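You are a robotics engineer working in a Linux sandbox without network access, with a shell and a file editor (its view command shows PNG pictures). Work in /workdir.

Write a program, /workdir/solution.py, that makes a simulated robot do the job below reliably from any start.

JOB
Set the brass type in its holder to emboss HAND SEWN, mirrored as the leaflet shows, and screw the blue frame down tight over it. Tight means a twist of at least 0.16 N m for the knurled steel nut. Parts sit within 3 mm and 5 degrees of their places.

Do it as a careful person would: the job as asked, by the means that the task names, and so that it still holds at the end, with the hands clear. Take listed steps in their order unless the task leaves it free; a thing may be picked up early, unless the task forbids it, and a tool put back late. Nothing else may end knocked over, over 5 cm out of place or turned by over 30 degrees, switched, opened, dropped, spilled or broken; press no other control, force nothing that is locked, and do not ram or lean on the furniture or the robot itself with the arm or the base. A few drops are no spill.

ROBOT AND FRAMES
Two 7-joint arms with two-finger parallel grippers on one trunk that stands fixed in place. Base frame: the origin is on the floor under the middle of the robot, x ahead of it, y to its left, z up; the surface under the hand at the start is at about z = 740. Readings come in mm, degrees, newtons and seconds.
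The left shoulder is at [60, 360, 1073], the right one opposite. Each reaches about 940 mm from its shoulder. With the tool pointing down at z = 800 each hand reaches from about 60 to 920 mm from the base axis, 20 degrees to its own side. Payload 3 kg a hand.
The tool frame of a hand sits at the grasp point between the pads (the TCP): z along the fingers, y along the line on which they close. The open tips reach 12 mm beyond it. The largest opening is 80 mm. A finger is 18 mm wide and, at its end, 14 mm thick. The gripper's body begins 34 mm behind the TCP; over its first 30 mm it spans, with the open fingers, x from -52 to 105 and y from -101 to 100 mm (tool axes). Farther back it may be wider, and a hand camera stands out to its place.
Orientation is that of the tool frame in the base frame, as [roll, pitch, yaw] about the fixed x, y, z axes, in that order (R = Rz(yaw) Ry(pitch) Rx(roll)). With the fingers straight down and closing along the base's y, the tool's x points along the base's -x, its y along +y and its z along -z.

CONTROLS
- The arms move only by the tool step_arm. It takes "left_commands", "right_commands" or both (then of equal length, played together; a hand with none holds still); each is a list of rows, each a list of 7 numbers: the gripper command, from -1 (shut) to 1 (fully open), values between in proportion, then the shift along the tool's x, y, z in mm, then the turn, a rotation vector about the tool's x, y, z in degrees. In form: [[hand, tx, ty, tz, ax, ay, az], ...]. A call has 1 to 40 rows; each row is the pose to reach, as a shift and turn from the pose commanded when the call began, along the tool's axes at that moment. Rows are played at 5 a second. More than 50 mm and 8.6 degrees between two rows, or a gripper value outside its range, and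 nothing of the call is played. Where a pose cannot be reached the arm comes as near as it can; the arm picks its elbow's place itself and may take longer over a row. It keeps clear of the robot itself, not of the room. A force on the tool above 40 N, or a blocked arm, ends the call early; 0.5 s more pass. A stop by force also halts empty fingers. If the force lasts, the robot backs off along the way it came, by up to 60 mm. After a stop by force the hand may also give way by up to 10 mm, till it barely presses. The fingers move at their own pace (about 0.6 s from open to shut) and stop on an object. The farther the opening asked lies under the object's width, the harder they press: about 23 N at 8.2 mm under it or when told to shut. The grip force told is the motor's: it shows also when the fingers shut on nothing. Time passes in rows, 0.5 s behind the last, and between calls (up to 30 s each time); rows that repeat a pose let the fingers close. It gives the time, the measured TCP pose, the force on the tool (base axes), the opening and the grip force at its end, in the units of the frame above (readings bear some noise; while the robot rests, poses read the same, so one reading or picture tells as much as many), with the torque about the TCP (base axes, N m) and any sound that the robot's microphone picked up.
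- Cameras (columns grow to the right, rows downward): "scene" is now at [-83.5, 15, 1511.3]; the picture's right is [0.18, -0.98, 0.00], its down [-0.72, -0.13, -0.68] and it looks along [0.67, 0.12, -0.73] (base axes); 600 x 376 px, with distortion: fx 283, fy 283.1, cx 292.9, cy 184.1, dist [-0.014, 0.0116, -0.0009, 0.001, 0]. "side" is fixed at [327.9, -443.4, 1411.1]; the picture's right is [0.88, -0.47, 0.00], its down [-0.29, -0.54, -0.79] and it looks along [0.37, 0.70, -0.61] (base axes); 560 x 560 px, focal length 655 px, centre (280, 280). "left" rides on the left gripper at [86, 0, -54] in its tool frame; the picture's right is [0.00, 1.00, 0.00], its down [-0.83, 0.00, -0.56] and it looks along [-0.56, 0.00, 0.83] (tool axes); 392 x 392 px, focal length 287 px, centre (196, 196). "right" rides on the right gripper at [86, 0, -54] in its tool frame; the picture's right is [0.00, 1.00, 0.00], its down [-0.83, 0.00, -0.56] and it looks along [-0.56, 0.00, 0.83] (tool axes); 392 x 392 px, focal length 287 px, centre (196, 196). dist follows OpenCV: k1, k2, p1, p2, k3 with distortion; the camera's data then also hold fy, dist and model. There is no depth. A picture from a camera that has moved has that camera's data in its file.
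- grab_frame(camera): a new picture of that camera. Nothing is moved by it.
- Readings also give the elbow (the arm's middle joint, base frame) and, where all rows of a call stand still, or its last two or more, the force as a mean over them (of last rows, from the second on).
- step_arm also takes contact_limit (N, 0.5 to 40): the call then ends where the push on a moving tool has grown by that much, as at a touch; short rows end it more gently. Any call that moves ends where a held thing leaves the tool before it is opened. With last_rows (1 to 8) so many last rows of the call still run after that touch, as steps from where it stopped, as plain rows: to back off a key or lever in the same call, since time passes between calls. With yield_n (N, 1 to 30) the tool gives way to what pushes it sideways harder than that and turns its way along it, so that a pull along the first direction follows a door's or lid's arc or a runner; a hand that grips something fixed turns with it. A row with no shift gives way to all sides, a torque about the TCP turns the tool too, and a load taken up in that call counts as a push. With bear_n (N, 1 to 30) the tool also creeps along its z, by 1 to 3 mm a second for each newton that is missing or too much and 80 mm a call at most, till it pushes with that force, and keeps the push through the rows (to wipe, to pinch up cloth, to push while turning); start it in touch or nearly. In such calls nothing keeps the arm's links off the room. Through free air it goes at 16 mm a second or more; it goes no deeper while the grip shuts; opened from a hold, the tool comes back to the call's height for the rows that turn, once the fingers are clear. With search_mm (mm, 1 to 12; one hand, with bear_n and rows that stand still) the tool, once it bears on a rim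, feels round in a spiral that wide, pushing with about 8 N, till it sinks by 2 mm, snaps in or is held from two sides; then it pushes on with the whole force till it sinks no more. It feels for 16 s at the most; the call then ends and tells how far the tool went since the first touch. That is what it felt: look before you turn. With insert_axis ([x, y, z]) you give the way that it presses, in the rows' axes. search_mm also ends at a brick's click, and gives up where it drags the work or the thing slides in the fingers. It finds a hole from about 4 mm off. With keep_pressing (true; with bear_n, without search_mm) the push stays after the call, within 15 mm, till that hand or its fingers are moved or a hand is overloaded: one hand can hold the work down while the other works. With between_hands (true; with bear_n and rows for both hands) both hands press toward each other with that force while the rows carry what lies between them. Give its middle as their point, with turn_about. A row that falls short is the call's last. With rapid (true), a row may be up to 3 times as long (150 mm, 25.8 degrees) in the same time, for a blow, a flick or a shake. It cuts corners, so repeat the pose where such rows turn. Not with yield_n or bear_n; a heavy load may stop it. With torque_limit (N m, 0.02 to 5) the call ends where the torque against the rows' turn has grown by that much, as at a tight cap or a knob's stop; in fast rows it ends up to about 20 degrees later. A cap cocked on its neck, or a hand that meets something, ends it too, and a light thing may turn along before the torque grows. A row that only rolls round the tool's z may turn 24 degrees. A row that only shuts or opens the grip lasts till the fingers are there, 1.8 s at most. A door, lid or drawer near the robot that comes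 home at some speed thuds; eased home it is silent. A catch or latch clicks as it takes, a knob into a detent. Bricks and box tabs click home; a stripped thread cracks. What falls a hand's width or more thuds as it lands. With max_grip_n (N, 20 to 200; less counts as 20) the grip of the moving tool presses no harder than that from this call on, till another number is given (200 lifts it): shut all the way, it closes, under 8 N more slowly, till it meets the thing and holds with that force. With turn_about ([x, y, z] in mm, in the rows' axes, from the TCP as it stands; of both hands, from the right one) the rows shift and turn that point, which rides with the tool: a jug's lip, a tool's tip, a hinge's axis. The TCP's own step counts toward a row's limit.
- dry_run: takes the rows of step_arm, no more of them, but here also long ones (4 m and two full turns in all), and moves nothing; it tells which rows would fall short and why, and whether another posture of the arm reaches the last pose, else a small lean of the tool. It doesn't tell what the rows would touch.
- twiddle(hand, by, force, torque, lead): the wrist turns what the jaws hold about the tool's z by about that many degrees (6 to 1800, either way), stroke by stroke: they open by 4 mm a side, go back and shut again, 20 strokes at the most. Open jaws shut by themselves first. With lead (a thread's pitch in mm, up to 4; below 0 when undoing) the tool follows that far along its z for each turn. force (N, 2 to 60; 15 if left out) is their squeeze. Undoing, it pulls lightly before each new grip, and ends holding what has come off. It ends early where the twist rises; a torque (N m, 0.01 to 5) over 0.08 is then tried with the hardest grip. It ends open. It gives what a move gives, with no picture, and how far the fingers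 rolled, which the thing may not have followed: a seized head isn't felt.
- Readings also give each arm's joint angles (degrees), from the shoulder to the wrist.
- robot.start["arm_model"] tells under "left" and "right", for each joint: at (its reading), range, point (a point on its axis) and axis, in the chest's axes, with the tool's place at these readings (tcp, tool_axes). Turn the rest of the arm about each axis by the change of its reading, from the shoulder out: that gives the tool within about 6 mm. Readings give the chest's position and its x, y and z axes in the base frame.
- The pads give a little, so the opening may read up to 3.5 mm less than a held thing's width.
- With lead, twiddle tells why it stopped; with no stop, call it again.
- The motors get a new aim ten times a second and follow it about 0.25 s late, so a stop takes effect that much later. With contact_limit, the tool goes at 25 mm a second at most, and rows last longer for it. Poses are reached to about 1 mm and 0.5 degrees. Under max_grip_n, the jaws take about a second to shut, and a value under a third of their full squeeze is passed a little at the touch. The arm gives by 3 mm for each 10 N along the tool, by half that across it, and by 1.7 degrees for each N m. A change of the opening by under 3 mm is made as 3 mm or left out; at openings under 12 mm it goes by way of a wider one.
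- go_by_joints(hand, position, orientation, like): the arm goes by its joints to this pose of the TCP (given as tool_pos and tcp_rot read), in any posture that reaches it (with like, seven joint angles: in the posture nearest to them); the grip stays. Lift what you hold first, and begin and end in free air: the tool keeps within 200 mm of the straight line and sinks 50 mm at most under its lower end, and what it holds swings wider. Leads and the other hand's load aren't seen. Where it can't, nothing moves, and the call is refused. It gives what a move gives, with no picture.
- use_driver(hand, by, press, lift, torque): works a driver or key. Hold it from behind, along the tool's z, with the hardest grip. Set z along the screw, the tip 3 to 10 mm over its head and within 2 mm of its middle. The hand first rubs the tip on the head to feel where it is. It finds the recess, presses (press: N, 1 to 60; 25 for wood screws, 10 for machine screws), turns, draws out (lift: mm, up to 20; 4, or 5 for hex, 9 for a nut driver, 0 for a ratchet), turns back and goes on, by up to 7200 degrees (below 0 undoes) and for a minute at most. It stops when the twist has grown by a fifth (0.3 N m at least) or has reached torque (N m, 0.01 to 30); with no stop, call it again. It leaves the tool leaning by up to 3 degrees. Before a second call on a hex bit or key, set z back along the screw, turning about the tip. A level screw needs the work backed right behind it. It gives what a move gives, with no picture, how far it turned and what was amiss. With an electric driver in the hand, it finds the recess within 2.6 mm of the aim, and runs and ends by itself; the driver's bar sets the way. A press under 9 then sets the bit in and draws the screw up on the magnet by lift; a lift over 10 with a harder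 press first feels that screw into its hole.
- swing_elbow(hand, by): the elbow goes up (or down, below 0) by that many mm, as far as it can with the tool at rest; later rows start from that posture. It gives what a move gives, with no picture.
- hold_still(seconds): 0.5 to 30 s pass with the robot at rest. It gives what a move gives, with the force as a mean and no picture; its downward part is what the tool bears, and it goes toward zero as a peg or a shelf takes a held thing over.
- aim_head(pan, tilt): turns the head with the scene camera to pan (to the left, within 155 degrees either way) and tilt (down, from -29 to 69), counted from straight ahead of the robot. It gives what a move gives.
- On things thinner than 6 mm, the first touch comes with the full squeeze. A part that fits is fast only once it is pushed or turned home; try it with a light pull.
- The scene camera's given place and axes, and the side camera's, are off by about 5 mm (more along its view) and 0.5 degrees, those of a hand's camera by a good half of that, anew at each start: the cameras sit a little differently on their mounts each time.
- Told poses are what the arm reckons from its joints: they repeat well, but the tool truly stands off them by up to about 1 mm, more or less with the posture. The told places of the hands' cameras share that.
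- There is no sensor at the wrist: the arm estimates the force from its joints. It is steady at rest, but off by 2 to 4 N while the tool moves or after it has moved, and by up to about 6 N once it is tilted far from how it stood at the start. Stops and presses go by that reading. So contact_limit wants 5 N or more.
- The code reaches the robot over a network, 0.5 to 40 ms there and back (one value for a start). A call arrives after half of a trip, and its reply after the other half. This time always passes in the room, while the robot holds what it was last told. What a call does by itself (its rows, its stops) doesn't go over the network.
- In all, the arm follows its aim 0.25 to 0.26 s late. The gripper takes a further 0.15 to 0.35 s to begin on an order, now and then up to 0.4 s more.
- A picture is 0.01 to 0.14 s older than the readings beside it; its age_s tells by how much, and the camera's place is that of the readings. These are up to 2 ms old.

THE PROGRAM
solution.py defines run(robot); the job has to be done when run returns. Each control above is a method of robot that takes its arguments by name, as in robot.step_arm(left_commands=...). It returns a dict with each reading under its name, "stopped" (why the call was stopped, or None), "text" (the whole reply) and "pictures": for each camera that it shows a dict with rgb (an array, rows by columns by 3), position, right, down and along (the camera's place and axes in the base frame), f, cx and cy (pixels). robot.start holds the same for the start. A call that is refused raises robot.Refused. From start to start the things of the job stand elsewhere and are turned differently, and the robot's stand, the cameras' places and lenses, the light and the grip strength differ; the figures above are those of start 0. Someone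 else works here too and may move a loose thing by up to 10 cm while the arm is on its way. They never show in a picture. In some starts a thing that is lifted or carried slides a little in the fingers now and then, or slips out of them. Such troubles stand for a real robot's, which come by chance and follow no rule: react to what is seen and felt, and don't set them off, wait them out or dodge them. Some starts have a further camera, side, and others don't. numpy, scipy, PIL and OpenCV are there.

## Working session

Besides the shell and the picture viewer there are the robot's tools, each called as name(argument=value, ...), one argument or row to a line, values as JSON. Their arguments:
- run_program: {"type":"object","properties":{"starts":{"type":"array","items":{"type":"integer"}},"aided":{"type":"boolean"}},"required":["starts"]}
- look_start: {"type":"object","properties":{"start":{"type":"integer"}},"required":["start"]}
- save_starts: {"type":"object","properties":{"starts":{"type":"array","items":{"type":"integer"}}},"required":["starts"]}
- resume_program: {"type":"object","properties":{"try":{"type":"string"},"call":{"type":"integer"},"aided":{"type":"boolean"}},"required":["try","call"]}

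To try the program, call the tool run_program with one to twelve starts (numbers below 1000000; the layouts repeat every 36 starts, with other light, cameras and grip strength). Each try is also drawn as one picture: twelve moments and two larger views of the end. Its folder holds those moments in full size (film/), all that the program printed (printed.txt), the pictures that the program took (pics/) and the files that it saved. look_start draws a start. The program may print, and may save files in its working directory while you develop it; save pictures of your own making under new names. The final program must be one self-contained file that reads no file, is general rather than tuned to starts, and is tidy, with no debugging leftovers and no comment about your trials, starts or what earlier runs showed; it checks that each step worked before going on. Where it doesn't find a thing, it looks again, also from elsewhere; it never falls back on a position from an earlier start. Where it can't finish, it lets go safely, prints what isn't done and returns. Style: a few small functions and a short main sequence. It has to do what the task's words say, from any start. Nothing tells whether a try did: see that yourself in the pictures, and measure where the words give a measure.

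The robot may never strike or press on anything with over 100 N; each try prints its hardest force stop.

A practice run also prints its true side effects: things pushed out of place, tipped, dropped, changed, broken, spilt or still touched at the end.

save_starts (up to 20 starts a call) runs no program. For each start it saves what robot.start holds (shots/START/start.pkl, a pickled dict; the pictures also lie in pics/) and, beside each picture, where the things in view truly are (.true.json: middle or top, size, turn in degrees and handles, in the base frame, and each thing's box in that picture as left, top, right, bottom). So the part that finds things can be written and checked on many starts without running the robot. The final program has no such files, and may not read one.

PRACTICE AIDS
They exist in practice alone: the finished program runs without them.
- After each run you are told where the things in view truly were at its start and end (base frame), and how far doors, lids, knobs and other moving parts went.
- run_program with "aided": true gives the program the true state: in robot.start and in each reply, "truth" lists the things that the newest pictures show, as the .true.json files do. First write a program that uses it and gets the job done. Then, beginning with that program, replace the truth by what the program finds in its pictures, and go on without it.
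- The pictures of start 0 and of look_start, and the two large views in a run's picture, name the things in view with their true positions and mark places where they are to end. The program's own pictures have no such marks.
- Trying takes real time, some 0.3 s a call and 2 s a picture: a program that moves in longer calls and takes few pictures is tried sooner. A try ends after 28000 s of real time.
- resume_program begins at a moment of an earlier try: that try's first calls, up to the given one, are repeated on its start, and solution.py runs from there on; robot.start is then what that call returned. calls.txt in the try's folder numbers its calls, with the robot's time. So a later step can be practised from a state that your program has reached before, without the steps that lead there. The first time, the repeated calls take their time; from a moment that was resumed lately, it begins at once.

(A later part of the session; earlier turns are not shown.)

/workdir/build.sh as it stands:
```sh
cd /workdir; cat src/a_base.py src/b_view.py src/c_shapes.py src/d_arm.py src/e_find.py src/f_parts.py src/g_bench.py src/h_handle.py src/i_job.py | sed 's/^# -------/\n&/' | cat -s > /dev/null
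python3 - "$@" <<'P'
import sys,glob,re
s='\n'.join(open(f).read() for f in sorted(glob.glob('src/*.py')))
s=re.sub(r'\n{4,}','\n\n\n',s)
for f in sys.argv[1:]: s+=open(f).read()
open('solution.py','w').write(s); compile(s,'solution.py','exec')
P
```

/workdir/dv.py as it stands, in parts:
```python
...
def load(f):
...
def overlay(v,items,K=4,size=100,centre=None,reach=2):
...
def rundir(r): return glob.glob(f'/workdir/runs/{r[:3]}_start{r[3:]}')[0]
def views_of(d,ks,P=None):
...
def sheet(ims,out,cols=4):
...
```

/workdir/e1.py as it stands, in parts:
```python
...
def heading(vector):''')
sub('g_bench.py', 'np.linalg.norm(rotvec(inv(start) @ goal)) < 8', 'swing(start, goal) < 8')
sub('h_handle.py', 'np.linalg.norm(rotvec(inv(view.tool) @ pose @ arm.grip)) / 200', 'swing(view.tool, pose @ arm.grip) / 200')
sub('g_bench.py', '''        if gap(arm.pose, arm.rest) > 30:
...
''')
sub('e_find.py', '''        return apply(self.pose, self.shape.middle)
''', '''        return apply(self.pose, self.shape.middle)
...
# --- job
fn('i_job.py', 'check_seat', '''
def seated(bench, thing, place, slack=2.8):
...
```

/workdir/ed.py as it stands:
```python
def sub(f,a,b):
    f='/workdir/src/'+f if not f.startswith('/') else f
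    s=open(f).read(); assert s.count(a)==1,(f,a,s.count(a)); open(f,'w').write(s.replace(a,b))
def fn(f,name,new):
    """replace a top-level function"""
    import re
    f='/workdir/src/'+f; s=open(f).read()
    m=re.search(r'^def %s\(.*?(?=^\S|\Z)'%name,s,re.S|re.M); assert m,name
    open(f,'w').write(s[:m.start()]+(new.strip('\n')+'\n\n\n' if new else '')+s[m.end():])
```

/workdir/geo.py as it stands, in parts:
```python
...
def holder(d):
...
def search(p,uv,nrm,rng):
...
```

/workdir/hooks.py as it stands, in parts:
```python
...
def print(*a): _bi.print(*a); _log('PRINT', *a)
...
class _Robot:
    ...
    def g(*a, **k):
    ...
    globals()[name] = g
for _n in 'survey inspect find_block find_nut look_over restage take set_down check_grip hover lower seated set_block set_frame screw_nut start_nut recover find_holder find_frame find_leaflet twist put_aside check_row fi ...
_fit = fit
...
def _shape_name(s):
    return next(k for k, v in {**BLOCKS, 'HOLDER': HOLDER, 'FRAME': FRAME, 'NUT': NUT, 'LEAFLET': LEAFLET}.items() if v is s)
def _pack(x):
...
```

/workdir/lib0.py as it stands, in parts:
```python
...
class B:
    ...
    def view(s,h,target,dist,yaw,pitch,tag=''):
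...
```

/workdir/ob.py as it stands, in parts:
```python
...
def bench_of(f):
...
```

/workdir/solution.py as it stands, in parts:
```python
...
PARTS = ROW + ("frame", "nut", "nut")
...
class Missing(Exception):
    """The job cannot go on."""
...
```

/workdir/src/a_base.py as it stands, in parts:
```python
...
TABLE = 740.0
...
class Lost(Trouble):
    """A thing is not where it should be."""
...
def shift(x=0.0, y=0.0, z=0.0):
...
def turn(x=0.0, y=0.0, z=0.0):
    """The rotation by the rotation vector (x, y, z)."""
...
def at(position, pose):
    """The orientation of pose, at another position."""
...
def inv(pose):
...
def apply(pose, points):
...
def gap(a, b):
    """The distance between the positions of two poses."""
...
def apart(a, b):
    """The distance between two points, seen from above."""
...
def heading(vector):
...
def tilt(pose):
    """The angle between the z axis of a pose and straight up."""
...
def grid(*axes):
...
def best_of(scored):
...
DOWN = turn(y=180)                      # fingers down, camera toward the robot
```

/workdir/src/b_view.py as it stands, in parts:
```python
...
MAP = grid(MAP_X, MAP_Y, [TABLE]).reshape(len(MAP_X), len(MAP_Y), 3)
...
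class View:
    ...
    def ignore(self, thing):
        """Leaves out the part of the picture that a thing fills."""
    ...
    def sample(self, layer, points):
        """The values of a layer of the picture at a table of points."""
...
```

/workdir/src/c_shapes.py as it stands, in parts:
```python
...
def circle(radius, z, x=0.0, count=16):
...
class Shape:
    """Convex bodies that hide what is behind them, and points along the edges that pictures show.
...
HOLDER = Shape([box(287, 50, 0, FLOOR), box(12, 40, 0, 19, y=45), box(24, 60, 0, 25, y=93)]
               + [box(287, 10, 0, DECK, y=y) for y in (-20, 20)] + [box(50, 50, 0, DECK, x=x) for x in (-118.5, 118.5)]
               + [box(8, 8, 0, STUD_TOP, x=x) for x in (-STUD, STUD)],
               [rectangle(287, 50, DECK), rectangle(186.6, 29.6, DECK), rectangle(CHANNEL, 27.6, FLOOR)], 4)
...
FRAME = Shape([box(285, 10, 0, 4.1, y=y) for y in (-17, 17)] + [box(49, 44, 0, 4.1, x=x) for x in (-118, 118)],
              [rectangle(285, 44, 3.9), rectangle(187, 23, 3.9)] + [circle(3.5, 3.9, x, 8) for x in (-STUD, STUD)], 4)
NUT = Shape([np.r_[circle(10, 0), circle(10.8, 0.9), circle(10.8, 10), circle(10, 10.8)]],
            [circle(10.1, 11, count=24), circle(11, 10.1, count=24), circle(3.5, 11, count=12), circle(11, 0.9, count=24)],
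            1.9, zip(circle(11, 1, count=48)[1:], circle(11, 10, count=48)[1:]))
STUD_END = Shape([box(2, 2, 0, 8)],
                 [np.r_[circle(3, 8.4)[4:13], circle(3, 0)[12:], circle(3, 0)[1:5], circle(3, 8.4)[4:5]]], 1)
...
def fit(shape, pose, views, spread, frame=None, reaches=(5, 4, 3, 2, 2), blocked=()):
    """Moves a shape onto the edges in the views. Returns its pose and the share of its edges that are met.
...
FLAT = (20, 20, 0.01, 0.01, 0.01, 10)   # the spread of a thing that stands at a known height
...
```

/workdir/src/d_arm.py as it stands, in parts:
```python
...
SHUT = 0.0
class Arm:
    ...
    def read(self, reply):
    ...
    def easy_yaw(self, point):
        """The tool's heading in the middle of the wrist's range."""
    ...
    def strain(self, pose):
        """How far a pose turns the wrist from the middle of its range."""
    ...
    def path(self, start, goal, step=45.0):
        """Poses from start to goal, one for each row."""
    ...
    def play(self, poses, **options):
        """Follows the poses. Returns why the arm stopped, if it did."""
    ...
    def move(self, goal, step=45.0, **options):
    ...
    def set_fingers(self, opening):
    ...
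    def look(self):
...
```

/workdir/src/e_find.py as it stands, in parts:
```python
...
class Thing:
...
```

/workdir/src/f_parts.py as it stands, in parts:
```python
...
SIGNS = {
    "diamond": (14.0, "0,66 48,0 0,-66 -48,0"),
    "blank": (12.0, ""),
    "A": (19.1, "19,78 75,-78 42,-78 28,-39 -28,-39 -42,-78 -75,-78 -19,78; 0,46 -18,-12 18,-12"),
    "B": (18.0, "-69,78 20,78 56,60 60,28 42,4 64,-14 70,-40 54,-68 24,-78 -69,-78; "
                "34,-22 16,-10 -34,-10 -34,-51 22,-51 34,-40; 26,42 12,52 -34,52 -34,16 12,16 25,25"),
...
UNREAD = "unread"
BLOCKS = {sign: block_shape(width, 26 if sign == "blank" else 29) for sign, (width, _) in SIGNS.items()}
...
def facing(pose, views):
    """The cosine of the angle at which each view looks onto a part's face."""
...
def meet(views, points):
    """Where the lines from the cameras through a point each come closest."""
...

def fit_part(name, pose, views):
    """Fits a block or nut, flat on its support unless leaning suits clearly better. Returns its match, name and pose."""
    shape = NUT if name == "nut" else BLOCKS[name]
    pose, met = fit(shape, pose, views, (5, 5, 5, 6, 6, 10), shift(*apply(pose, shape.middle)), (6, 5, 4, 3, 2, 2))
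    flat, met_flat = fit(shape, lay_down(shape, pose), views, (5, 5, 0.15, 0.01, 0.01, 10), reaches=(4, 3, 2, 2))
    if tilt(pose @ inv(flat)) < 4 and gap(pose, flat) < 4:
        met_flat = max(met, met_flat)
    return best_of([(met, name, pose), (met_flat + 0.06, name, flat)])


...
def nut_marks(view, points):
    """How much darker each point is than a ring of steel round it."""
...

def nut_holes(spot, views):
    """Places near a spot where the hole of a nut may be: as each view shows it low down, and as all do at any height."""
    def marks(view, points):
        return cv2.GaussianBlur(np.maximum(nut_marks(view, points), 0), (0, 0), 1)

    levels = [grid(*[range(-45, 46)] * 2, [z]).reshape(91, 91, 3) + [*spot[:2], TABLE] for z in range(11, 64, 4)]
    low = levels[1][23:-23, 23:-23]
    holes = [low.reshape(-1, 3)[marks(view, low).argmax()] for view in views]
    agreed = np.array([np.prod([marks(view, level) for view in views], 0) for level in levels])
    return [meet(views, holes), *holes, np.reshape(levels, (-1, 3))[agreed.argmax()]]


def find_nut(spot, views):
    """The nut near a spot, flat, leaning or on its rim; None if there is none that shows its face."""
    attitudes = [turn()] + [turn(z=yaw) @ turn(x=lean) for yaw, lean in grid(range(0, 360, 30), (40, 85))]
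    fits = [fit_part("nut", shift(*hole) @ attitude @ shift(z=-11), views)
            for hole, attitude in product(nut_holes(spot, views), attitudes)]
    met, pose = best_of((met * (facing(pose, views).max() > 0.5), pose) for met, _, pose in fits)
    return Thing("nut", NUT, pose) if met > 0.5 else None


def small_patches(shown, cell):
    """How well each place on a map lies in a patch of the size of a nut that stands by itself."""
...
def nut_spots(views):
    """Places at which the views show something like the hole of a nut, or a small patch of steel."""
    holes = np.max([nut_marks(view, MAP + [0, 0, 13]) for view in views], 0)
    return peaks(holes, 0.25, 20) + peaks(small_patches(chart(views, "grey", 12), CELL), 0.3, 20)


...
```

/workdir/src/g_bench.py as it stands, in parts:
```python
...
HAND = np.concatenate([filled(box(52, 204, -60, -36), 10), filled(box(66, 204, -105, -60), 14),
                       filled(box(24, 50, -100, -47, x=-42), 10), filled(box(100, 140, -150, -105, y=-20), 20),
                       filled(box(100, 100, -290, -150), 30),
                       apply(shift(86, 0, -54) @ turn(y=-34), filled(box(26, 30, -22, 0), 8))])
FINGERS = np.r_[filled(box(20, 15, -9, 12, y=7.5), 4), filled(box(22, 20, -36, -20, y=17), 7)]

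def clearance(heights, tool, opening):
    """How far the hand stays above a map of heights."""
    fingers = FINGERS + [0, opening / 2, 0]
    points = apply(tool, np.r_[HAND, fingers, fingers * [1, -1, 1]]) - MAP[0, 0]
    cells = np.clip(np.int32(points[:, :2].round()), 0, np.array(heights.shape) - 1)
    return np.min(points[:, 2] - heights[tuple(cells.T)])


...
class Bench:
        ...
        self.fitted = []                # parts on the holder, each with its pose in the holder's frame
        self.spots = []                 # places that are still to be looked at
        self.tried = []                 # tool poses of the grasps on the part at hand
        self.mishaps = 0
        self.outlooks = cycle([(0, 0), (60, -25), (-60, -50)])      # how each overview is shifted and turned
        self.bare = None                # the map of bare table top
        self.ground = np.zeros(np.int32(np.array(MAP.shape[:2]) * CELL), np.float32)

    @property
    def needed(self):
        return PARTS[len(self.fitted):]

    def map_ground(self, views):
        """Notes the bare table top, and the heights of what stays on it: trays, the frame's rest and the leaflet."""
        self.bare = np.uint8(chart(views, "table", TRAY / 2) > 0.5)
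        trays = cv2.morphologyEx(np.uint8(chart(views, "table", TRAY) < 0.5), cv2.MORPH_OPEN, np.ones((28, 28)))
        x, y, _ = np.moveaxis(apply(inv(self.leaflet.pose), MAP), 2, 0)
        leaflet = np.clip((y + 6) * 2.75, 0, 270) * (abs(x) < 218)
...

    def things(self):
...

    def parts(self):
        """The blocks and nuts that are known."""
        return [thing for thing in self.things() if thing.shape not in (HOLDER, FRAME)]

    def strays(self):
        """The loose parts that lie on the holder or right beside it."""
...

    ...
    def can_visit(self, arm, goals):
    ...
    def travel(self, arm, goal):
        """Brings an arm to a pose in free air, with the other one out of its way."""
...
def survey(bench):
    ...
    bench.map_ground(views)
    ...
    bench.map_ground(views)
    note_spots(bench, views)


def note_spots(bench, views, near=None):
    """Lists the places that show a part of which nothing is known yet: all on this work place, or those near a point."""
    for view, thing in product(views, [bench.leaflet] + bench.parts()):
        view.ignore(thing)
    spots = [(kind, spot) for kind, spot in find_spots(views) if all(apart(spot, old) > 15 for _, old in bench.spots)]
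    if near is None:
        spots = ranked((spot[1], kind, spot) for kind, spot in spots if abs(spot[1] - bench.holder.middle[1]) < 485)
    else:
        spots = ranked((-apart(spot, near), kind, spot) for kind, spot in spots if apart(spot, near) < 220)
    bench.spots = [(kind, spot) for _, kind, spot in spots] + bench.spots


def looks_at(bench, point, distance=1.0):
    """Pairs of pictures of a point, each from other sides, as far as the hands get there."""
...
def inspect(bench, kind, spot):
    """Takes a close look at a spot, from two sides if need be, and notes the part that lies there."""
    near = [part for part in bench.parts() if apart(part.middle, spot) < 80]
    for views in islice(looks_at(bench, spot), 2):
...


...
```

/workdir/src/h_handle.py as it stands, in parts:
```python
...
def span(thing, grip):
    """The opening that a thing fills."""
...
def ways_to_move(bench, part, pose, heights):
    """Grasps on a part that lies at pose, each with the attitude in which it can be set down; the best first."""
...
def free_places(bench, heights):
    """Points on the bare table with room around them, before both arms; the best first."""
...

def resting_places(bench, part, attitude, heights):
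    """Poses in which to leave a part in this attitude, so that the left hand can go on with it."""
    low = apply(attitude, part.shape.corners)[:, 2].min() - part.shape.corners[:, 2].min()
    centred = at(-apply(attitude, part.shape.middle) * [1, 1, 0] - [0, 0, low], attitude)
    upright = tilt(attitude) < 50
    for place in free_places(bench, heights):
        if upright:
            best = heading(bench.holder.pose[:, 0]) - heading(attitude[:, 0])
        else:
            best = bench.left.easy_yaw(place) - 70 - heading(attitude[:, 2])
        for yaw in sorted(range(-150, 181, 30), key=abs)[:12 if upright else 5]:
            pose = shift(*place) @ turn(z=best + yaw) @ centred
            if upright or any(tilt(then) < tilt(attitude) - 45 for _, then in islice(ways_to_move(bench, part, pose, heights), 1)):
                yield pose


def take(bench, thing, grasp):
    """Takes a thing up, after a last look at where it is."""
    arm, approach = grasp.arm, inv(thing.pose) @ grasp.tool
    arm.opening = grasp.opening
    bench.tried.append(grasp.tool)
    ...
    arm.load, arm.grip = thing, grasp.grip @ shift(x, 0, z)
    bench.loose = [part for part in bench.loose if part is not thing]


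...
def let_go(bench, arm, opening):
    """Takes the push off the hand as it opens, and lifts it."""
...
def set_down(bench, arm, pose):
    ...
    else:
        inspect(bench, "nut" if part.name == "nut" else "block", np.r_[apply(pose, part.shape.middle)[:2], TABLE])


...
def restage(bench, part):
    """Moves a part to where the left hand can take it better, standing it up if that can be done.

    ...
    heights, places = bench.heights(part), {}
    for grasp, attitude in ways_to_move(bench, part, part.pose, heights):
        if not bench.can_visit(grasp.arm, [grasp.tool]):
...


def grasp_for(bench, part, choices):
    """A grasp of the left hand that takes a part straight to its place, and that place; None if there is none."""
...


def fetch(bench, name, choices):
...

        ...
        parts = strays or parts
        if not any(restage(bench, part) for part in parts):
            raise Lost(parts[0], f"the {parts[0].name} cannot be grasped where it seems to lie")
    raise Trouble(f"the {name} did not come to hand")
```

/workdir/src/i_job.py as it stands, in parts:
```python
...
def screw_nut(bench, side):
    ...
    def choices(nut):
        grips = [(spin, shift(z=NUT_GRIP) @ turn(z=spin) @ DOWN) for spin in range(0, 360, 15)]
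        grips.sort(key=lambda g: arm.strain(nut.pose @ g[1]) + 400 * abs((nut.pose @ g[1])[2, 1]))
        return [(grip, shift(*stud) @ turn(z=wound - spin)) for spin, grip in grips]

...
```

```bash
cd /workdir && export OMP_NUM_THREADS=1 OPENBLAS_NUM_THREADS=1 && python3 - <<'P'
from ed import *
sub('f_parts.py','CELL), 0.3, 20)','CELL), 0.55, 20)')
fn('f_parts.py','nut_holes','''
def nut_guesses(spot, views):
    """Points near a spot where a nut may be, each with its height over the nut's sole.

    They go by its hole as each view shows it low down, by its hole as all show it at any height, and by its steel.
    """
    def holes(view, points):
        return cv2.GaussianBlur(np.maximum(nut_marks(view, points), 0), (0, 0), 1)

    levels = np.array([grid(*[range(-45, 46)] * 2, [z]).reshape(91, 91, 3) for z in range(11, 64, 4)]) + [*spot[:2], TABLE]
    near = np.s_[23:-23, 23:-23]
    low = [levels[1][near].reshape(-1, 3)[holes(view, levels[1])[near].argmax()] for view in views]
    agreed = np.array([np.prod([holes(view, level) for view in views], 0) for level in levels])
    steel = sum(small_patches(view.sample(view.grey * view.free, levels[0]), 1)[near] for view in views)
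    points = [meet(views, low), *low, levels.reshape(-1, 3)[agreed.argmax()]]
    return [(point, 11) for point in points] + [(levels[0][near].reshape(-1, 3)[steel.argmax()], 5.5)]
''')
P
cat > t28.py <<'P'
from dv import *
C=pickle.load(open('ncases.pkl','rb'))
C=[c for c in C if c['id'][:3]=='022' or c['id'][:6] in('020108','021157','021147','020129')]+pickle.load(open('n25.pkl','rb'))
def extra(r,ks,spot):
    P=pickle.load(open(rundir(r)+'/pics.pkl','rb')); f=next(p for p in P if p['arm']==P[ks[0]]['arm'])
    return dict(id='%s:%d,%d'%(r,*ks),spot=np.array(spot,float),P=[dict(f,lens=P[ks[0]]['lens'])]+[P[k] for k in ks],after=True)
C+=[extra('025237',k,[575,305,740]) for k in ((123,124),(125,126),(135,136))]+[extra('025233',k,[772,-180,740]) for k in ((42,43),(36,38))]
for c in C[int(sys.argv[1])::2]:
    V=views_of(None,[1,2],c['P']); T={}
    for p in c['P'][1:]: T.update({tuple(t['centre']):t for t in p['truth'] if 'nut' in t['name']})
    T=[t for t in T.values() if apart(t['centre'],c['spot'])<55]
    att = [turn()] + [turn(z=yaw) @ turn(x=lean) for yaw, lean in grid(range(0, 360, 30), (40, 85))]
    F=[fit_part("nut", shift(*hole) @ a @ shift(z=-h), V) for (hole,h), a in product(nut_guesses(c['spot'], V), att)]
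    met,_,pose=best_of(F)
    mid=apply(pose,[0,0,5.5]); e=min([np.linalg.norm(t['centre']-mid) for t in T],default=99)
    print(c['id'],'%.2f e%4.1f t%3.0f f%.1f'%(met,e,tilt(pose),facing(pose,V).max()),[(t['centre'][2],t['tilt']) for t in T],sep=' | ',flush=True)
P
(python3 t28.py 0 > /tmp/o0 & python3 t28.py 1 > /tmp/o1; wait); cat /tmp/o0 /tmp/o1 | sort -t'|' -k2 > /tmp/o; wc -l < /tmp/o; grep e99 /tmp/o | tail -8; echo; grep -v e99 /tmp/o | head -14; echo;  grep -v e99 /tmp/o | grep -v "e [012].. t  0" | tail -n +10 | cut -c1-80
```

```text
162
025237:121,122 | 0.48 e99.0 t100 f-0.6 | []
022205:34,35 | 0.48 e99.0 t101 f-0.0 | []
021157:30,31 | 0.49 e99.0 t100 f-0.1 | []
025242:164,165 | 0.50 e99.0 t 32 f1.0 | []
025240:30,31 | 0.52 e99.0 t 73 f-0.1 | []
021147:28,29 | 0.56 e99.0 t 84 f-0.1 | []
021157:32,33 | 0.64 e99.0 t 73 f-0.1 | []
022205:36,37 | 0.68 e99.0 t 71 f-0.1 | []

025237:125,126 | 0.38 e15.3 t 74 f0.4 | [(750.0, 90)]
025237:123,124 | 0.40 e61.8 t  0 f0.9 | [(750.0, 90)]
025233:36,38 | 0.49 e 4.0 t 44 f-0.0 | [(750.0, 36)]
025237:135,136 | 0.51 e 5.1 t100 f0.1 | [(803.0, 1), (750.0, 90), (779.0, 0)]
025242:42,43 | 0.52 e 1.9 t 28 f1.0 | [(753.0, 0)]
025233:42,43 | 0.52 e 4.2 t  0 f0.5 | [(750.0, 36)]
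020129:115,116 | 0.55 e 1.0 t  7 f1.0 | [(773.0, 0)]
025236:42,43 | 0.56 e 1.2 t  0 f0.9 | [(745.0, 0)]
022214:38,39 | 0.56 e 1.3 t  0 f0.9 | [(745.0, 0)]
022211:113,114 | 0.58 e 1.0 t 26 f1.0 | [(745.0, 0)]
022214:32,33 | 0.58 e 1.2 t  0 f0.9 | [(745.0, 0)]
025241:122,123 | 0.58 e 3.1 t  0 f0.9 | [(745.0, 0)]
025235:30,31 | 0.59 e 1.1 t  0 f0.9 | [(745.0, 0)]
025242:196,197 | 0.59 e 1.3 t  0 f0.9 | [(745.0, 0)]

025242:176,177 | 0.59 e 1.8 t 26 f1.0 | [(745.0, 0)]
020129:105,106 | 0.62 e 1.0 t  7 f0.9 | [(773.0, 0)]
025236:34,35 | 0.62 e 1.4 t 18 f1.0 | [(745.0, 0)]
020129:125,126 | 0.63 e 0.5 t  5 f0.9 | [(773.0, 0)]
020129:110,111 | 0.64 e 0.5 t  2 f0.9 | [(773.0, 0)]
025242:193,194 | 0.65 e 0.8 t  1 f0.9 | [(773.0, 0), (773.0, 180)]
025242:181,182 | 0.65 e 1.1 t  2 f0.9 | [(773.0, 0), (773.0, 180)]
020108:118,119 | 0.65 e 1.9 t  1 f0.9 | [(773.0, 0)]
020108:29,30 | 0.65 e 2.1 t 26 f1.0 | [(745.0, 0)]
020108:66,67 | 0.66 e 2.2 t 44 f0.5 | [(751.0, 45)]
025241:109,110 | 0.66 e 3.4 t  0 f0.9 | [(745.0, 0)]
020129:120,121 | 0.69 e 1.4 t  1 f0.9 | [(773.0, 0)]
025242:183,184 | 0.70 e 1.0 t  1 f0.9 | [(773.0, 0), (773.0, 180)]
025235:161,162 | 0.71 e 1.0 t 25 f0.7 | [(749.0, 27)]
025237:123,124 | 0.71 e 1.6 t 87 f-0.2 | [(750.0, 90)]
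025237:125,126 | 0.72 e 0.9 t 89 f0.1 | [(750.0, 90)]
020108:73,74 | 0.76 e 2.4 t 45 f0.7 | [(751.0, 45)]
020108:39,40 | 0.76 e 2.5 t 45 f0.7 | [(751.0, 45)]
```

```bash
cd /workdir && export OMP_NUM_THREADS=1 OPENBLAS_NUM_THREADS=1 && python3 - <<'P'
from ed import *
sub('c_shapes.py','''NUT = Shape([np.r_[circle(10, 0), circle(10.8, 0.9), circle(10.8, 10), circle(10, 10.8)]],
            [circle(10.1, 11, count=24), circle(11, 10.1, count=24), circle(3.5, 11, count=12), circle(11, 0.9, count=24)],
            1.9, zip(circle(11, 1, count=48)[1:], circle(11, 10, count=48)[1:]))''',
'''NUT = Shape([np.r_[circle(10, 0), circle(10.8, 0.9), circle(10.8, 10), circle(10, 10.8)]],
            [circle(10.1, 11, count=24), circle(11, 10.1, count=24), circle(3.5, 11, count=12)])
NUT_RIM = Shape(NUT.bodies, [circle(10.8, z, count=24) for z in (0.6, 10.4)], 2,
                zip(circle(11, 1, count=48)[1:], circle(11, 10, count=48)[1:]))''')
sub('f_parts.py','''def fit_part(name, pose, views):''','''def fit_part(name, pose, views):''')
P
cat > t31.py <<'P'
from dv import *
def extra(r,ks,spot):
    P=pickle.load(open(rundir(r)+'/pics.pkl','rb')); f=next(p for p in P if p['arm']==P[ks[0]]['arm'])
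    return dict(id='%s:%d,%d'%(r,*ks),spot=np.array(spot,float),P=[dict(f,lens=P[ks[0]]['lens'])]+[P[k] for k in ks],after=True)
C=[extra('025237',k,[575,305,740]) for k in ((123,124),(125,126),(135,136),(138,139))]+[extra('025233',k,[772,-180,740]) for k in ((42,43),(36,38))]+[extra('020108',k,[787,-82,740]) for k in ((66,67),(73,74))]
ims=[]
for c in C:
    V=views_of(None,[1,2],c['P']); T={}
    for p in c['P'][1:]: T.update({tuple(t['centre']):t for t in p['truth'] if 'nut' in t['name']})
    t=min(T.values(),key=lambda t:apart(t['centre'],c['spot']))
    level=grid(*[range(-45, 46)] * 2, [11]).reshape(91, 91, 3)+c['spot']; near = np.s_[23:-23, 23:-23]
    steel=np.mean([small_patches(v.sample(v.grey*v.free,level),1)[near] for v in V],0); mid=level[near].reshape(-1,3)[steel.argmax()]
    att = [turn(z=yaw) @ turn(x=lean) for yaw, lean in grid(range(0, 360, 20), (40, 65, 90))]
    t0=time.time()
    F=[fit(NUT_RIM,shift(*mid+o)@a@shift(z=-5.5),V,(5,5,3,8,8,8),shift(*mid),(8,6,4,3,2,2))[::-1] for a in att for o in grid([-3,3],[-3,3],[0])]
    met,pose=best_of(F); m=apply(pose,[0,0,5.5])
    print(c['id'],'steel %.2f'%steel.max(),mid-t['centre'],'met %.2f'%met,m-t['centre'],round(tilt(pose)),t['tilt'],'%.1fs'%(time.time()-t0))
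    ims+=[cv2.resize(overlay(v,[(NUT_RIM,pose)],3,80,m),(200,200)) for v in V]
sheet(ims,'v34.png',8)
P
python3 t31.py
```

```text
025237:123,124 steel 0.68 [-3. -1.  1.] met 0.77 [-0.6   1.23  0.26] 91 90 1.8s
025237:125,126 steel 0.68 [-1.  0.  1.] met 0.75 [-0.54  0.2   0.7 ] 90 90 1.9s
025237:135,136 steel 0.64 [1. 3. 1.] met 0.74 [-0.94 -0.12  1.03] 88 90 1.8s
025237:138,139 steel 0.63 [7. 3. 1.] met 0.74 [ 0.15  0.65 -0.37] 86 90 1.8s
025233:42,43 steel 0.84 [2. 1. 1.] met 0.53 [-1.14  1.34 -2.25] 85 36 1.8s
025233:36,38 steel 0.87 [ 0. -1.  1.] met 0.52 [-2.4   1.7   1.95] 38 36 1.7s
020108:66,67 steel 0.44 [-3. -3.  0.] met 0.72 [-1.33 -1.4   1.43] 43 45 1.8s
020108:73,74 steel 0.40 [ 0. -3.  0.] met 0.79 [-0.38 -1.85  1.48] 43 45 1.8s
```

View /workdir/v34.png

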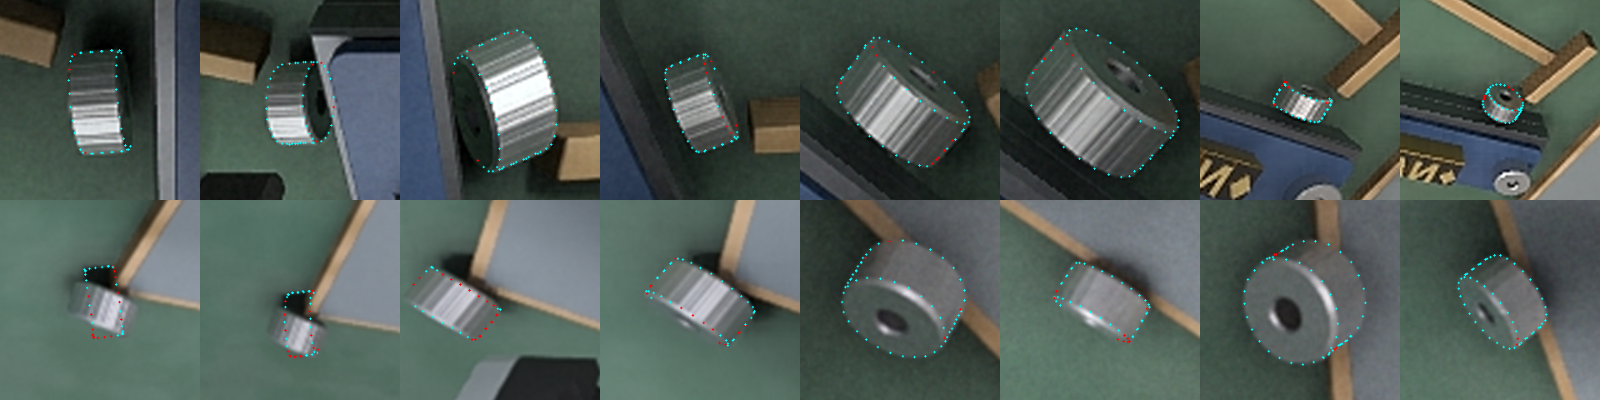

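```bash
cd /workdir && export OMP_NUM_THREADS=1 OPENBLAS_NUM_THREADS=1 && python3 - <<'P'
from ed import *
fn('f_parts.py','nut_guesses','''
def level_around(spot, height):
    """A square of points, 1 mm apart, round a spot."""
    return grid(*[range(-45, 46)] * 2, [height]).reshape(91, 91, 3) + [*spot[:2], TABLE]


def summit(level, values):
    """The point in the middle part of such a square at which the values are highest."""
    return level[23:-23, 23:-23].reshape(-1, 3)[values[23:-23, 23:-23].argmax()]


def nut_by_face(spot, views):
    """The nut that shows its hole near a spot, on the table or higher up; None if there is none."""
    levels = np.array([level_around(spot, z) for z in range(11, 64, 4)])
    marks = np.array([[cv2.GaussianBlur(np.maximum(nut_marks(v, level), 0), (0, 0), 1) for level in levels] for v in views])
    low = [summit(levels[1], mark[1]) for mark in marks]
    holes = [meet(views, low), *low, levels.reshape(-1, 3)[marks.prod(0).argmax()]]
    attitudes = [turn()] + [turn(z=yaw) @ turn(x=40) for yaw in range(0, 360, 30)]
    fits = [fit_part("nut", shift(*hole) @ attitude @ shift(z=-11), views) for hole, attitude in product(holes, attitudes)]
    met, pose = best_of((met * (facing(pose, views).max() > 0.5), pose) for met, _, pose in fits)
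    return Thing("nut", NUT, pose) if met > 0.5 else None


def nut_by_rim(spot, views):
    """The nut that leans or stands on its rim near a spot; None if there is none."""
    level = level_around(spot, 11)
    steel = np.mean([small_patches(view.sample(view.grey * view.free, level), 1) for view in views], 0)
    middle = shift(*summit(level, steel))
    starts = [middle @ shift(x, y) @ turn(z=yaw) @ turn(x=lean) @ shift(z=-5.5)
              for x, y, yaw, lean in grid([-3, 3], [-3, 3], range(0, 360, 20), (40, 65, 90))]
    met, pose = best_of(fit(NUT_RIM, start, views, (5, 5, 3, 8, 8, 8), middle, (8, 6, 4, 3, 2, 2))[::-1] for start in starts)
    return Thing("nut", NUT_RIM, pose) if met > 0.6 and steel.max() > 0.3 and tilt(pose) > 25 else None
''')
fn('f_parts.py','find_nut','''
def find_nut(spot, views):
    return nut_by_face(spot, views) or nut_by_rim(spot, views)
''')
s=open('src/f_parts.py').read()
import re
m=re.search(r'def small_patches.*?\n\n\n',s,re.S); s=s.replace(m.group(0),'').replace('def level_around',m.group(0)+'def level_around')
open('src/f_parts.py','w').write(s)
sub('g_bench.py','''    def parts(self):
        """The blocks and nuts that are known."""
        return [thing for thing in self.things() if thing.shape not in (HOLDER, FRAME)]
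''','''    def known(self, kind):
        return [thing for thing in self.things() if thing.kind == kind]
''')
sub('e_find.py','''    @property
    def middle(self):''','''    @property
    def kind(self):
        return "block" if self.name in (*SIGNS, UNREAD) else self.name

    @property
    def middle(self):''')
fn('g_bench.py','note_spots','''
def note_spots(bench, views, near=None):
    """Lists the places that show a part of which nothing is known yet: all on this work place, or those near a point."""
    spots = []
    for kind, find in (("nut", nut_spots), ("block", block_spots)):
        for view, thing in product(views, [bench.leaflet] + bench.known(kind)):
            view.ignore(thing)
        for spot in find(views):
            wanted = abs(spot[1] - bench.holder.middle[1]) < 485 and spot[0] < 1000 if near is None else apart(spot, near) < 220
            if wanted and all(apart(spot, old) > 15 for _, old in spots + bench.spots):
                spots.append((kind, spot))
    bench.spots[:0] = sorted(spots, key=lambda found: -found[1][1] if near is None else apart(found[1], near))
''')
sub('g_bench.py','for part in bench.parts() if apart','for part in bench.known(kind) if apart')
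sub('h_handle.py','inspect(bench, "nut" if part.name == "nut" else "block", np.r_','inspect(bench, part.kind, np.r_')
sub('i_job.py','''        grips.sort(key=lambda g: arm.strain(nut.pose @ g[1]) + 400 * abs((nut.pose @ g[1])[2, 1]))
        return [(grip, shift(*stud) @ turn(z=wound - spin)) for spin, grip in grips]''',
'''        grips.sort(key=lambda g: arm.strain(nut.pose @ g[1]) + 400 * abs((nut.pose @ g[1])[2, 1]))
        return [(grip, shift(*stud) @ turn(z=wound - spin)) for spin, grip in grips if nut.shape is NUT]''')
# clearance helper
fn('g_bench.py','clearance','''
def read_map(values, points):
    """The values of a map with cells of 1 mm under some points."""
    return values[tuple(np.clip(np.int32((points - MAP[0, 0])[:, :2].round()), 0, np.array(values.shape) - 1).T)]


def clearance(heights, tool, opening):
    """How far the hand stays above a map of heights."""
    fingers = FINGERS + [0, opening / 2, 0]
    points = apply(tool, np.r_[HAND, fingers, fingers * [1, -1, 1]])
    return np.min(points[:, 2] - TABLE - read_map(heights, points))
''')
fn('h_handle.py','resting_places','''
def resting_places(bench, part, attitude, heights):
    """Poses in which to leave a part in this attitude: first those from which the left hand can go on with it."""
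    low = apply(attitude, part.shape.corners)[:, 2].min() - part.shape.corners[:, 2].min()
    centred = at(-apply(attitude, part.shape.middle) * [1, 1, 0] - [0, 0, low], attitude)
    upright, others = tilt(attitude) < 50, []
    for place in free_places(bench, heights):
        if upright:
            best = heading(bench.holder.pose[:, 0]) - heading(attitude[:, 0])
        else:
            best = bench.left.easy_yaw(place) - 70 - heading(attitude[:, 2])
        for yaw in sorted(range(-150, 181, 30), key=abs)[:12 if upright else 5]:
            pose = shift(*place) @ turn(z=best + yaw) @ centred
            ways = islice(ways_to_move(bench, part, pose, heights), 1)
            if upright or any(tilt(then) < tilt(attitude) - 45 for _, then in ways):
                yield pose
            else:
                others.append(pose)
    yield from others
''')
fn('h_handle.py','take','''
def approach(bench, arm, thing, tool):
    """Brings the hand over a thing and takes a last look at where that is. Returns the tool's pose, set right by it."""
    bench.tried.append(tool)
    bench.travel(arm, shift(z=50) @ tool)
    pose, met = fit(thing.shape, thing.pose, [arm.look()], FLAT, reaches=(7, 5, 4, 3, 2))
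    if met < 0.4 or gap(pose, thing.pose) > 6:
        raise Lost(thing, f"the {thing.name} is no longer where it was")
    tool, thing.pose = pose @ inv(thing.pose) @ tool, pose
    return tool


def take(bench, thing, grasp):
    """Takes a thing up."""
    arm = grasp.arm
    arm.opening = grasp.opening
    tool = approach(bench, arm, thing, grasp.tool)
    near = tool @ shift(z=-16)
    if arm.play(arm.path(arm.aim, near, 12) + arm.path(near, tool, 6) + [tool] * 2, contact_limit=12):
        raise Lost(thing, f"the fingers met something on their way to the {thing.name}")
    arm.set_fingers(SHUT)
    if not 8 < arm.width < min(grasp.opening - 2, span(thing, grasp.grip) + 3.5):
        raise Lost(thing, f"the fingers did not shut on the {thing.name}")
    x, _, z, _ = inv(tool) @ arm.pose[:, 3]
    arm.load, arm.grip = thing, grasp.grip @ shift(x, 0, z)
    bench.forget(thing)
''')
sub('g_bench.py','''    def strays(self):''','''    def forget(self, thing):
        self.loose = [part for part in self.loose if part is not thing]

    def strays(self):''')
sub('i_job.py','        bench.loose = [part for part in bench.loose if part is not thing]\n','        bench.forget(thing)\n')
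sub('h_handle.py','in ways_to_move(bench, part, part.pose, heights):','in islice(ways_to_move(bench, part, part.pose, heights), 400):')
sub('h_handle.py','''def grasp_for(''','''def way_out(corners, heights):
    """The short slide that gives a body with these corners the most room."""
    free = np.uint8(heights < corners[:, 2].min() - TABLE + 3)
    room = cv2.distanceTransform(free, cv2.DIST_L2, 5) - cv2.distanceTransform(1 - free, cv2.DIST_L2, 5)
    return max(circle(35, 0, count=36), key=lambda way: sum(read_map(room, corners + way / k).min() for k in (1, 2, 4, 8)))


def slide_out(bench, part):
    """Draws a hemmed-in part toward the open, with the shut fingertips on its top. Returns whether there was a way."""
    heights, corners = bench.heights(part), apply(part.pose, part.shape.corners)
    way, top = way_out(corners, heights), shift(*part.middle[:2], corners[:, 2].max() + 12)
    for aside, yaw, arm in product((0, 5), sorted(range(-170, 180, 10), key=abs), bench.arms):
        tool = top @ turn(z=arm.easy_yaw(part.middle) + yaw) @ shift(x=aside) @ DOWN
        clear = all(clearance(heights, shift(*way * k) @ tool, SHUT) > 0 for k in (0, 0.5, 1))
        if clear and bench.can_visit(arm, [tool]):
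            arm.opening = SHUT
            tool = approach(bench, arm, part, tool)
            arm.move(shift(z=6) @ tool, 12, contact_limit=12)
            arm.move(shift(z=-4) @ tool, 1.5, contact_limit=6)
            arm.play([arm.aim] * 5 + arm.path(arm.aim, shift(*way) @ arm.aim, 3), bear_n=7)
            let_go(bench, arm, SHUT)
            bench.forget(part)
            inspect(bench, part.kind, part.middle + way / 2)
            return True
    return False


def grasp_for(''')
sub('h_handle.py','''        if not any(restage(bench, part) for part in parts):
''','''        if not any(move(bench, part) for move in (restage, slide_out) for part in parts):
''')
sub('/workdir/hooks.py',"check_row find","slide_out check_row find")
sub('/workdir/hooks.py',"'NUT': NUT,","'NUT': NUT, 'NUT_RIM': NUT_RIM,")
P
cat > t32.py <<'P'
from ob import *
for f,part in (('runs/025_start236/'+sorted(glob.glob('runs/025_start236/staten*'),key=lambda s:int(s.split('staten')[1][:-2]))[2].split('/')[-1],None),('runs/025_start241/'+sorted(glob.glob('runs/025_start241/staten*'),key=lambda s:int(s.split('staten')[1][:-2]))[2].split('/')[-1],None)):
    b=bench_of(f)
    part=Thing(UNREAD,BLOCKS['blank'],shift(624.4,259.3,746.1)@turn(z=-43+180)@turn(y=90)) if '236' in f else Thing('nut',NUT,shift(640.7,256.5,740.3))
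    H=b.heights(part); print(f,part.middle,way_out(apply(part.pose,part.shape.corners),H))
P
python3 t32.py; for r in 236 241 243 237 238 240 233; do echo $r $(ls runs/025_start$r | grep staten | sed 's/staten//;s/.z//' | sort -n | head -6) '|' $(grep -m7 "PRINT" runs/025_start$r/log.txt | awk '{print $2,$7}'); done
```

```text
runs/025_start236/staten386.z [614.8 268.2 746.1] [ 26.9 -22.6   0. ]
runs/025_start241/staten527.z [640.7 256.5 745.7] [  6.1 -34.6   0. ]
236 156 275 386 507 622 745 | #146 N #265 blank #378 unread #499 unread #614 unread #737 unread #866 unread
241 343 515 527 540 558 570 | #336 nut #508 nut #520 nut #532 nut #551 fingers #563 nut #575 nut
243 220 2913 5577 8280 10942 13641 | #210 S #2905 unread #5569 unread #8272 unread #10934 unread #13633 unread #16358 unread
237 164 376 478 | #154 N #366 H #471 nut #725 nut
238 186 224 378 506 577 | #176 N #214 W #368 N #497 frame #570 nut #755 nut
240 275 331 351 484 525 | #265 D #319 N #341 unread #475 frame #518 nut #738 nut
233 403 | #396 nut #575 nut
```

```bash
cd /workdir && cat > mkres.py <<'P'
"""mkres.py STEPS RUN:STATE ... [extra.py]  (several resume states in one solution.py; stops after STEPS more parts)"""
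import sys,base64,zlib,pickle,subprocess,glob
Z=[]
for a in [a for a in sys.argv[2:] if ':' in a]:
    r,s=a.split(':'); d=glob.glob(f'runs/{r[:3]}_start{r[3:]}')[0]; z=open(f'{d}/state{s}.z','rb').read(); Z.append(base64.b64encode(z))
    print(d[5:],'call',pickle.loads(zlib.decompress(z))['n'])
open('/tmp/res.py','w').write('''
_ALL=%r
_run2=run
def run(robot):
    global _RESUME, PARTS
    def d(z):
        st=_pk.loads(_zl.decompress(_b64.b64decode(z))); return sum(np.linalg.norm(a['pose'][:3,3]-robot.start[a['name']+'_tool_pos']) for a in st['arms']), len(st['bench']['fitted'])
    _RESUME=min(_ALL,key=d); _S['stop']=d(_RESUME)[1]+%s
    _run2(robot)
_ns=next_step
def next_step(bench):
    if len(bench.fitted)>=_S['stop']: raise Missing('test over')
    _ns(bench)
'''%(Z,sys.argv[1]))
subprocess.run(['bash','build.sh','hooks.py','/tmp/res.py',*[a for a in sys.argv[2:] if ':' not in a]])
P
python3 mkres.py 1 025236:n275 025241:n515 025243:n220 025237:14 025238:14 025240:14 025233:14; ls -la solution.py
```

```text
025_start236 call 275
025_start241 call 515
025_start243 call 220
025_start237 call 641
025_start238 call 695
025_start240 call 666
025_start233 call 504
-rw-r--r-- 1 agent agent 546696 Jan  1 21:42 solution.py
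```

resume_program(
  try="025_start236",
  call=275,
  aided=true,
)

```text
start 236: the program ran to its end; ended at 12312 s after 6829 calls; force stops 0; side effects: none; picture: runs/026_start236/film.png
truly, at the start (base frame, mm): type holder middle [742.0, 156.0, 758.0], turned -91.0 degrees; diamond type block middle [573.0, 413.0, 756.0], turned 62.0 degrees; letter n type block middle [511.0, 285.0, 756.0], turned -163.0 degrees; letter w type block middle [744.0, 394.0, 764.0], turned -45.0 degrees; letter e type block middle [505.0, -137.0, 756.0], turned 0.0 degrees; letter s type block middle [824.0, 430.0, 752.0], turned 97.0 degrees; blank space block middle [688.0, 536.0, 753.0], turned 53.0 degrees; letter d type block middle [630.0, -243.0, 756.0], turned 123.0 degrees; letter n type block middle [785.0, 537.0, 756.0], turned -50.0 degrees; letter a type block middle [851.0, -7.0, 756.0], turned -79.0 degrees; letter h type block middle [638.0, 289.0, 756.0], turned -172.0 degrees; diamond type block middle [435.0, 78.0, 756.0], turned -139.0 degrees; blue clamp frame middle [569.0, 180.0, 756.0], turned -90.0 degrees; knurled steel nut middle [696.0, -220.0, 745.0], turned 154.0 degrees; knurled steel nut middle [541.0, -67.0, 745.0], turned 48.0 degrees; letter m type block middle [645.0, -105.0, 764.0], turned -90.0 degrees
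truly, at the end (base frame, mm): type holder middle [742.0, 156.0, 758.0], turned -91.0 degrees; diamond type block middle [573.0, 413.0, 756.0], turned 62.0 degrees; letter n type block middle [695.0, 227.0, 768.0], turned 89.0 degrees; letter w type block middle [695.0, 206.0, 768.0], turned -91.0 degrees; letter e type block middle [695.0, 186.0, 768.0], turned -91.0 degrees; letter s type block middle [694.0, 170.0, 768.0], turned -91.0 degrees; blank space block middle [429.0, -41.0, 746.0], turned 18.0 degrees; letter d type block middle [630.0, -243.0, 756.0], turned 123.0 degrees; letter n type block middle [785.0, 537.0, 756.0], turned -50.0 degrees; letter a type block middle [851.0, -7.0, 756.0], turned -79.0 degrees; letter h type block middle [639.0, 289.0, 756.0], turned -171.0 degrees; diamond type block middle [695.0, 242.0, 768.0], turned -91.0 degrees; blue clamp frame middle [569.0, 180.0, 756.0], turned -90.0 degrees; knurled steel nut middle [696.0, -220.0, 745.0], turned 154.0 degrees; knurled steel nut middle [541.0, -67.0, 745.0], turned 48.0 degrees; bare handle rod middle [665.0, -570.0, 860.0], turned -90.0 degrees
Setting right: the blank did not come to hand
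Setting right: the unread slipped out of the fingers
Setting right: the blank did not come to hand
Setting right: the blank did not come to hand
Setting right: the blank did not come to hand
Setting right: the blank did not come to hand
Setting right: the unread is no longer where it was
Setting right: the blank did not come to hand
Setting right: the blank did not come to hand
Setting right: the blank did not come to hand
Setting right: the blank did not come to hand
Setting right: the blank did not come to hand
Setting right: the blank did not come to hand
Setting right: the blank did not come to hand
Setting right: the blank did not come to hand
Setting right: the blank did not come to hand
Setting right: the unread slipped out of the fingers
Setting right: the unread slipped out of the fingers
Setting right: the blank did not come to hand
Setting right: the blank did not come to hand
Setting right: the blank did not come to hand
Setting right: the blank did not come to hand
Setting right: the blank did not come to hand
Setting right: the blank did not come to hand
Setting right: the blank did not come to hand
Setting right: the unread slipped out of the fingers
Setting right: the blank did not come to hand
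Setting right: the blank did not come to hand
Setting right: the blank did not come to hand
Stopped, as it went wrong time and again. Not in place: blank, D, N, A, H, diamond, frame, nut, nut
t 12311.8 calls 7104 pics 1327 cpu 2876
```

resume_program(
  try="025_start241",
  call=515,
  aided=true,
)

```text
start 241: the program ran to its end; ended at 1091 s after 152 calls; force stops 0; side effects: none; picture: runs/027_start241/film.png
truly, at the start (base frame, mm): type holder middle [647.0, 289.0, 758.0], turned -86.0 degrees; diamond type block middle [368.0, 427.0, 756.0], turned -146.0 degrees; letter n type block middle [727.0, 608.0, 764.0], turned 145.0 degrees; letter w type block middle [612.0, 517.0, 764.0], turned -80.0 degrees; letter e type block middle [482.0, 110.0, 756.0], turned -124.0 degrees; letter s type block middle [435.0, 435.0, 756.0], turned -27.0 degrees; blank space block middle [812.0, 532.0, 753.0], turned 176.0 degrees; letter d type block middle [691.0, -25.0, 764.0], turned -46.0 degrees; letter n type block middle [479.0, 559.0, 756.0], turned -30.0 degrees; letter a type block middle [370.0, 127.0, 756.0], turned 12.0 degrees; letter h type block middle [396.0, 513.0, 756.0], turned -100.0 degrees; diamond type block middle [519.0, -84.0, 756.0], turned -3.0 degrees; blue clamp frame middle [509.0, 291.0, 756.0], turned -90.0 degrees; knurled steel nut middle [363.0, 299.0, 745.0], turned -5.0 degrees; knurled steel nut middle [456.0, 67.0, 745.0], turned 157.0 degrees; letter m type block middle [545.0, 45.0, 764.0], turned -90.0 degrees
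truly, at the end (base frame, mm): type holder middle [643.0, 290.0, 758.0], turned -86.0 degrees; diamond type block middle [590.0, 372.0, 768.0], turned 94.0 degrees; letter n type block middle [598.0, 254.0, 768.0], turned 94.0 degrees; letter w type block middle [593.0, 336.0, 768.0], turned -86.0 degrees; letter e type block middle [594.0, 316.0, 768.0], turned -86.0 degrees; letter s type block middle [595.0, 300.0, 768.0], turned -86.0 degrees; blank space block middle [596.0, 286.0, 765.0], turned -86.0 degrees; letter d type block middle [597.0, 271.0, 768.0], turned -86.0 degrees; letter n type block middle [591.0, 356.0, 768.0], turned -86.0 degrees; letter a type block middle [599.0, 236.0, 768.0], turned -86.0 degrees; letter h type block middle [600.0, 218.0, 768.0], turned -86.0 degrees; diamond type block middle [601.0, 202.0, 768.0], turned -86.0 degrees; blue clamp frame middle [596.0, 287.0, 765.0], turned -87.0 degrees; knurled steel nut middle [604.0, 159.0, 773.0], turned 8.0 degrees; knurled steel nut middle [588.0, 415.0, 773.0], turned -81.0 degrees; bare handle rod middle [565.0, -420.0, 860.0], turned -90.0 degrees
t 1090.6 calls 667 pics 9 cpu 3
```

resume_program(
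  try="025_start243",
  call=220,
  aided=true,
)

```text
start 243: the program ran to its end; ended at 523 s after 67 calls; force stops 0; side effects: none; picture: runs/028_start243/film.png
truly, at the start (base frame, mm): type holder middle [638.0, 256.0, 758.0], turned -91.0 degrees; diamond type block middle [459.0, 619.0, 756.0], turned 146.0 degrees; letter n type block middle [668.0, 559.0, 764.0], turned -123.0 degrees; letter w type block middle [652.0, 431.0, 764.0], turned 2.0 degrees; letter e type block middle [542.0, -126.0, 756.0], turned -143.0 degrees; letter s type block middle [740.0, 451.0, 756.0], turned -60.0 degrees; blank space block middle [619.0, 551.0, 761.0], turned 146.0 degrees; letter d type block middle [602.0, 69.0, 764.0], turned -50.0 degrees; letter n type block middle [786.0, 497.0, 756.0], turned 56.0 degrees; letter a type block middle [472.0, -125.0, 756.0], turned -9.0 degrees; letter h type block middle [351.0, 484.0, 756.0], turned 70.0 degrees; diamond type block middle [388.0, 168.0, 756.0], turned 16.0 degrees; blue clamp frame middle [499.0, 260.0, 756.0], turned -89.0 degrees; knurled steel nut middle [635.0, -117.0, 745.0], turned -94.0 degrees; knurled steel nut middle [729.0, -60.0, 745.0], turned 68.0 degrees; letter b type block middle [545.0, 505.0, 764.0], turned -90.0 degrees
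truly, at the end (base frame, mm): type holder middle [638.0, 256.0, 758.0], turned -91.0 degrees; diamond type block middle [459.0, 619.0, 756.0], turned 146.0 degrees; letter n type block middle [591.0, 326.0, 768.0], turned 89.0 degrees; letter w type block middle [591.0, 306.0, 768.0], turned -90.0 degrees; letter e type block middle [590.0, 285.0, 768.0], turned -90.0 degrees; letter s type block middle [590.0, 270.0, 768.0], turned -90.0 degrees; blank space block middle [619.0, 551.0, 761.0], turned 146.0 degrees; letter d type block middle [602.0, 69.0, 764.0], turned -50.0 degrees; letter n type block middle [786.0, 497.0, 756.0], turned 56.0 degrees; letter a type block middle [472.0, -125.0, 756.0], turned -9.0 degrees; letter h type block middle [351.0, 484.0, 756.0], turned 70.0 degrees; diamond type block middle [591.0, 342.0, 768.0], turned 89.0 degrees; blue clamp frame middle [499.0, 260.0, 756.0], turned -89.0 degrees; knurled steel nut middle [635.0, -117.0, 745.0], turned -94.0 degrees; knurled steel nut middle [729.0, -60.0, 745.0], turned 68.0 degrees; bare handle rod middle [565.0, -470.0, 860.0], turned -90.0 degrees
Stopped, as test over. Not in place: blank, D, N, A, H, diamond, frame, nut, nut
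t 522.9 calls 287 pics 13 cpu 21
```

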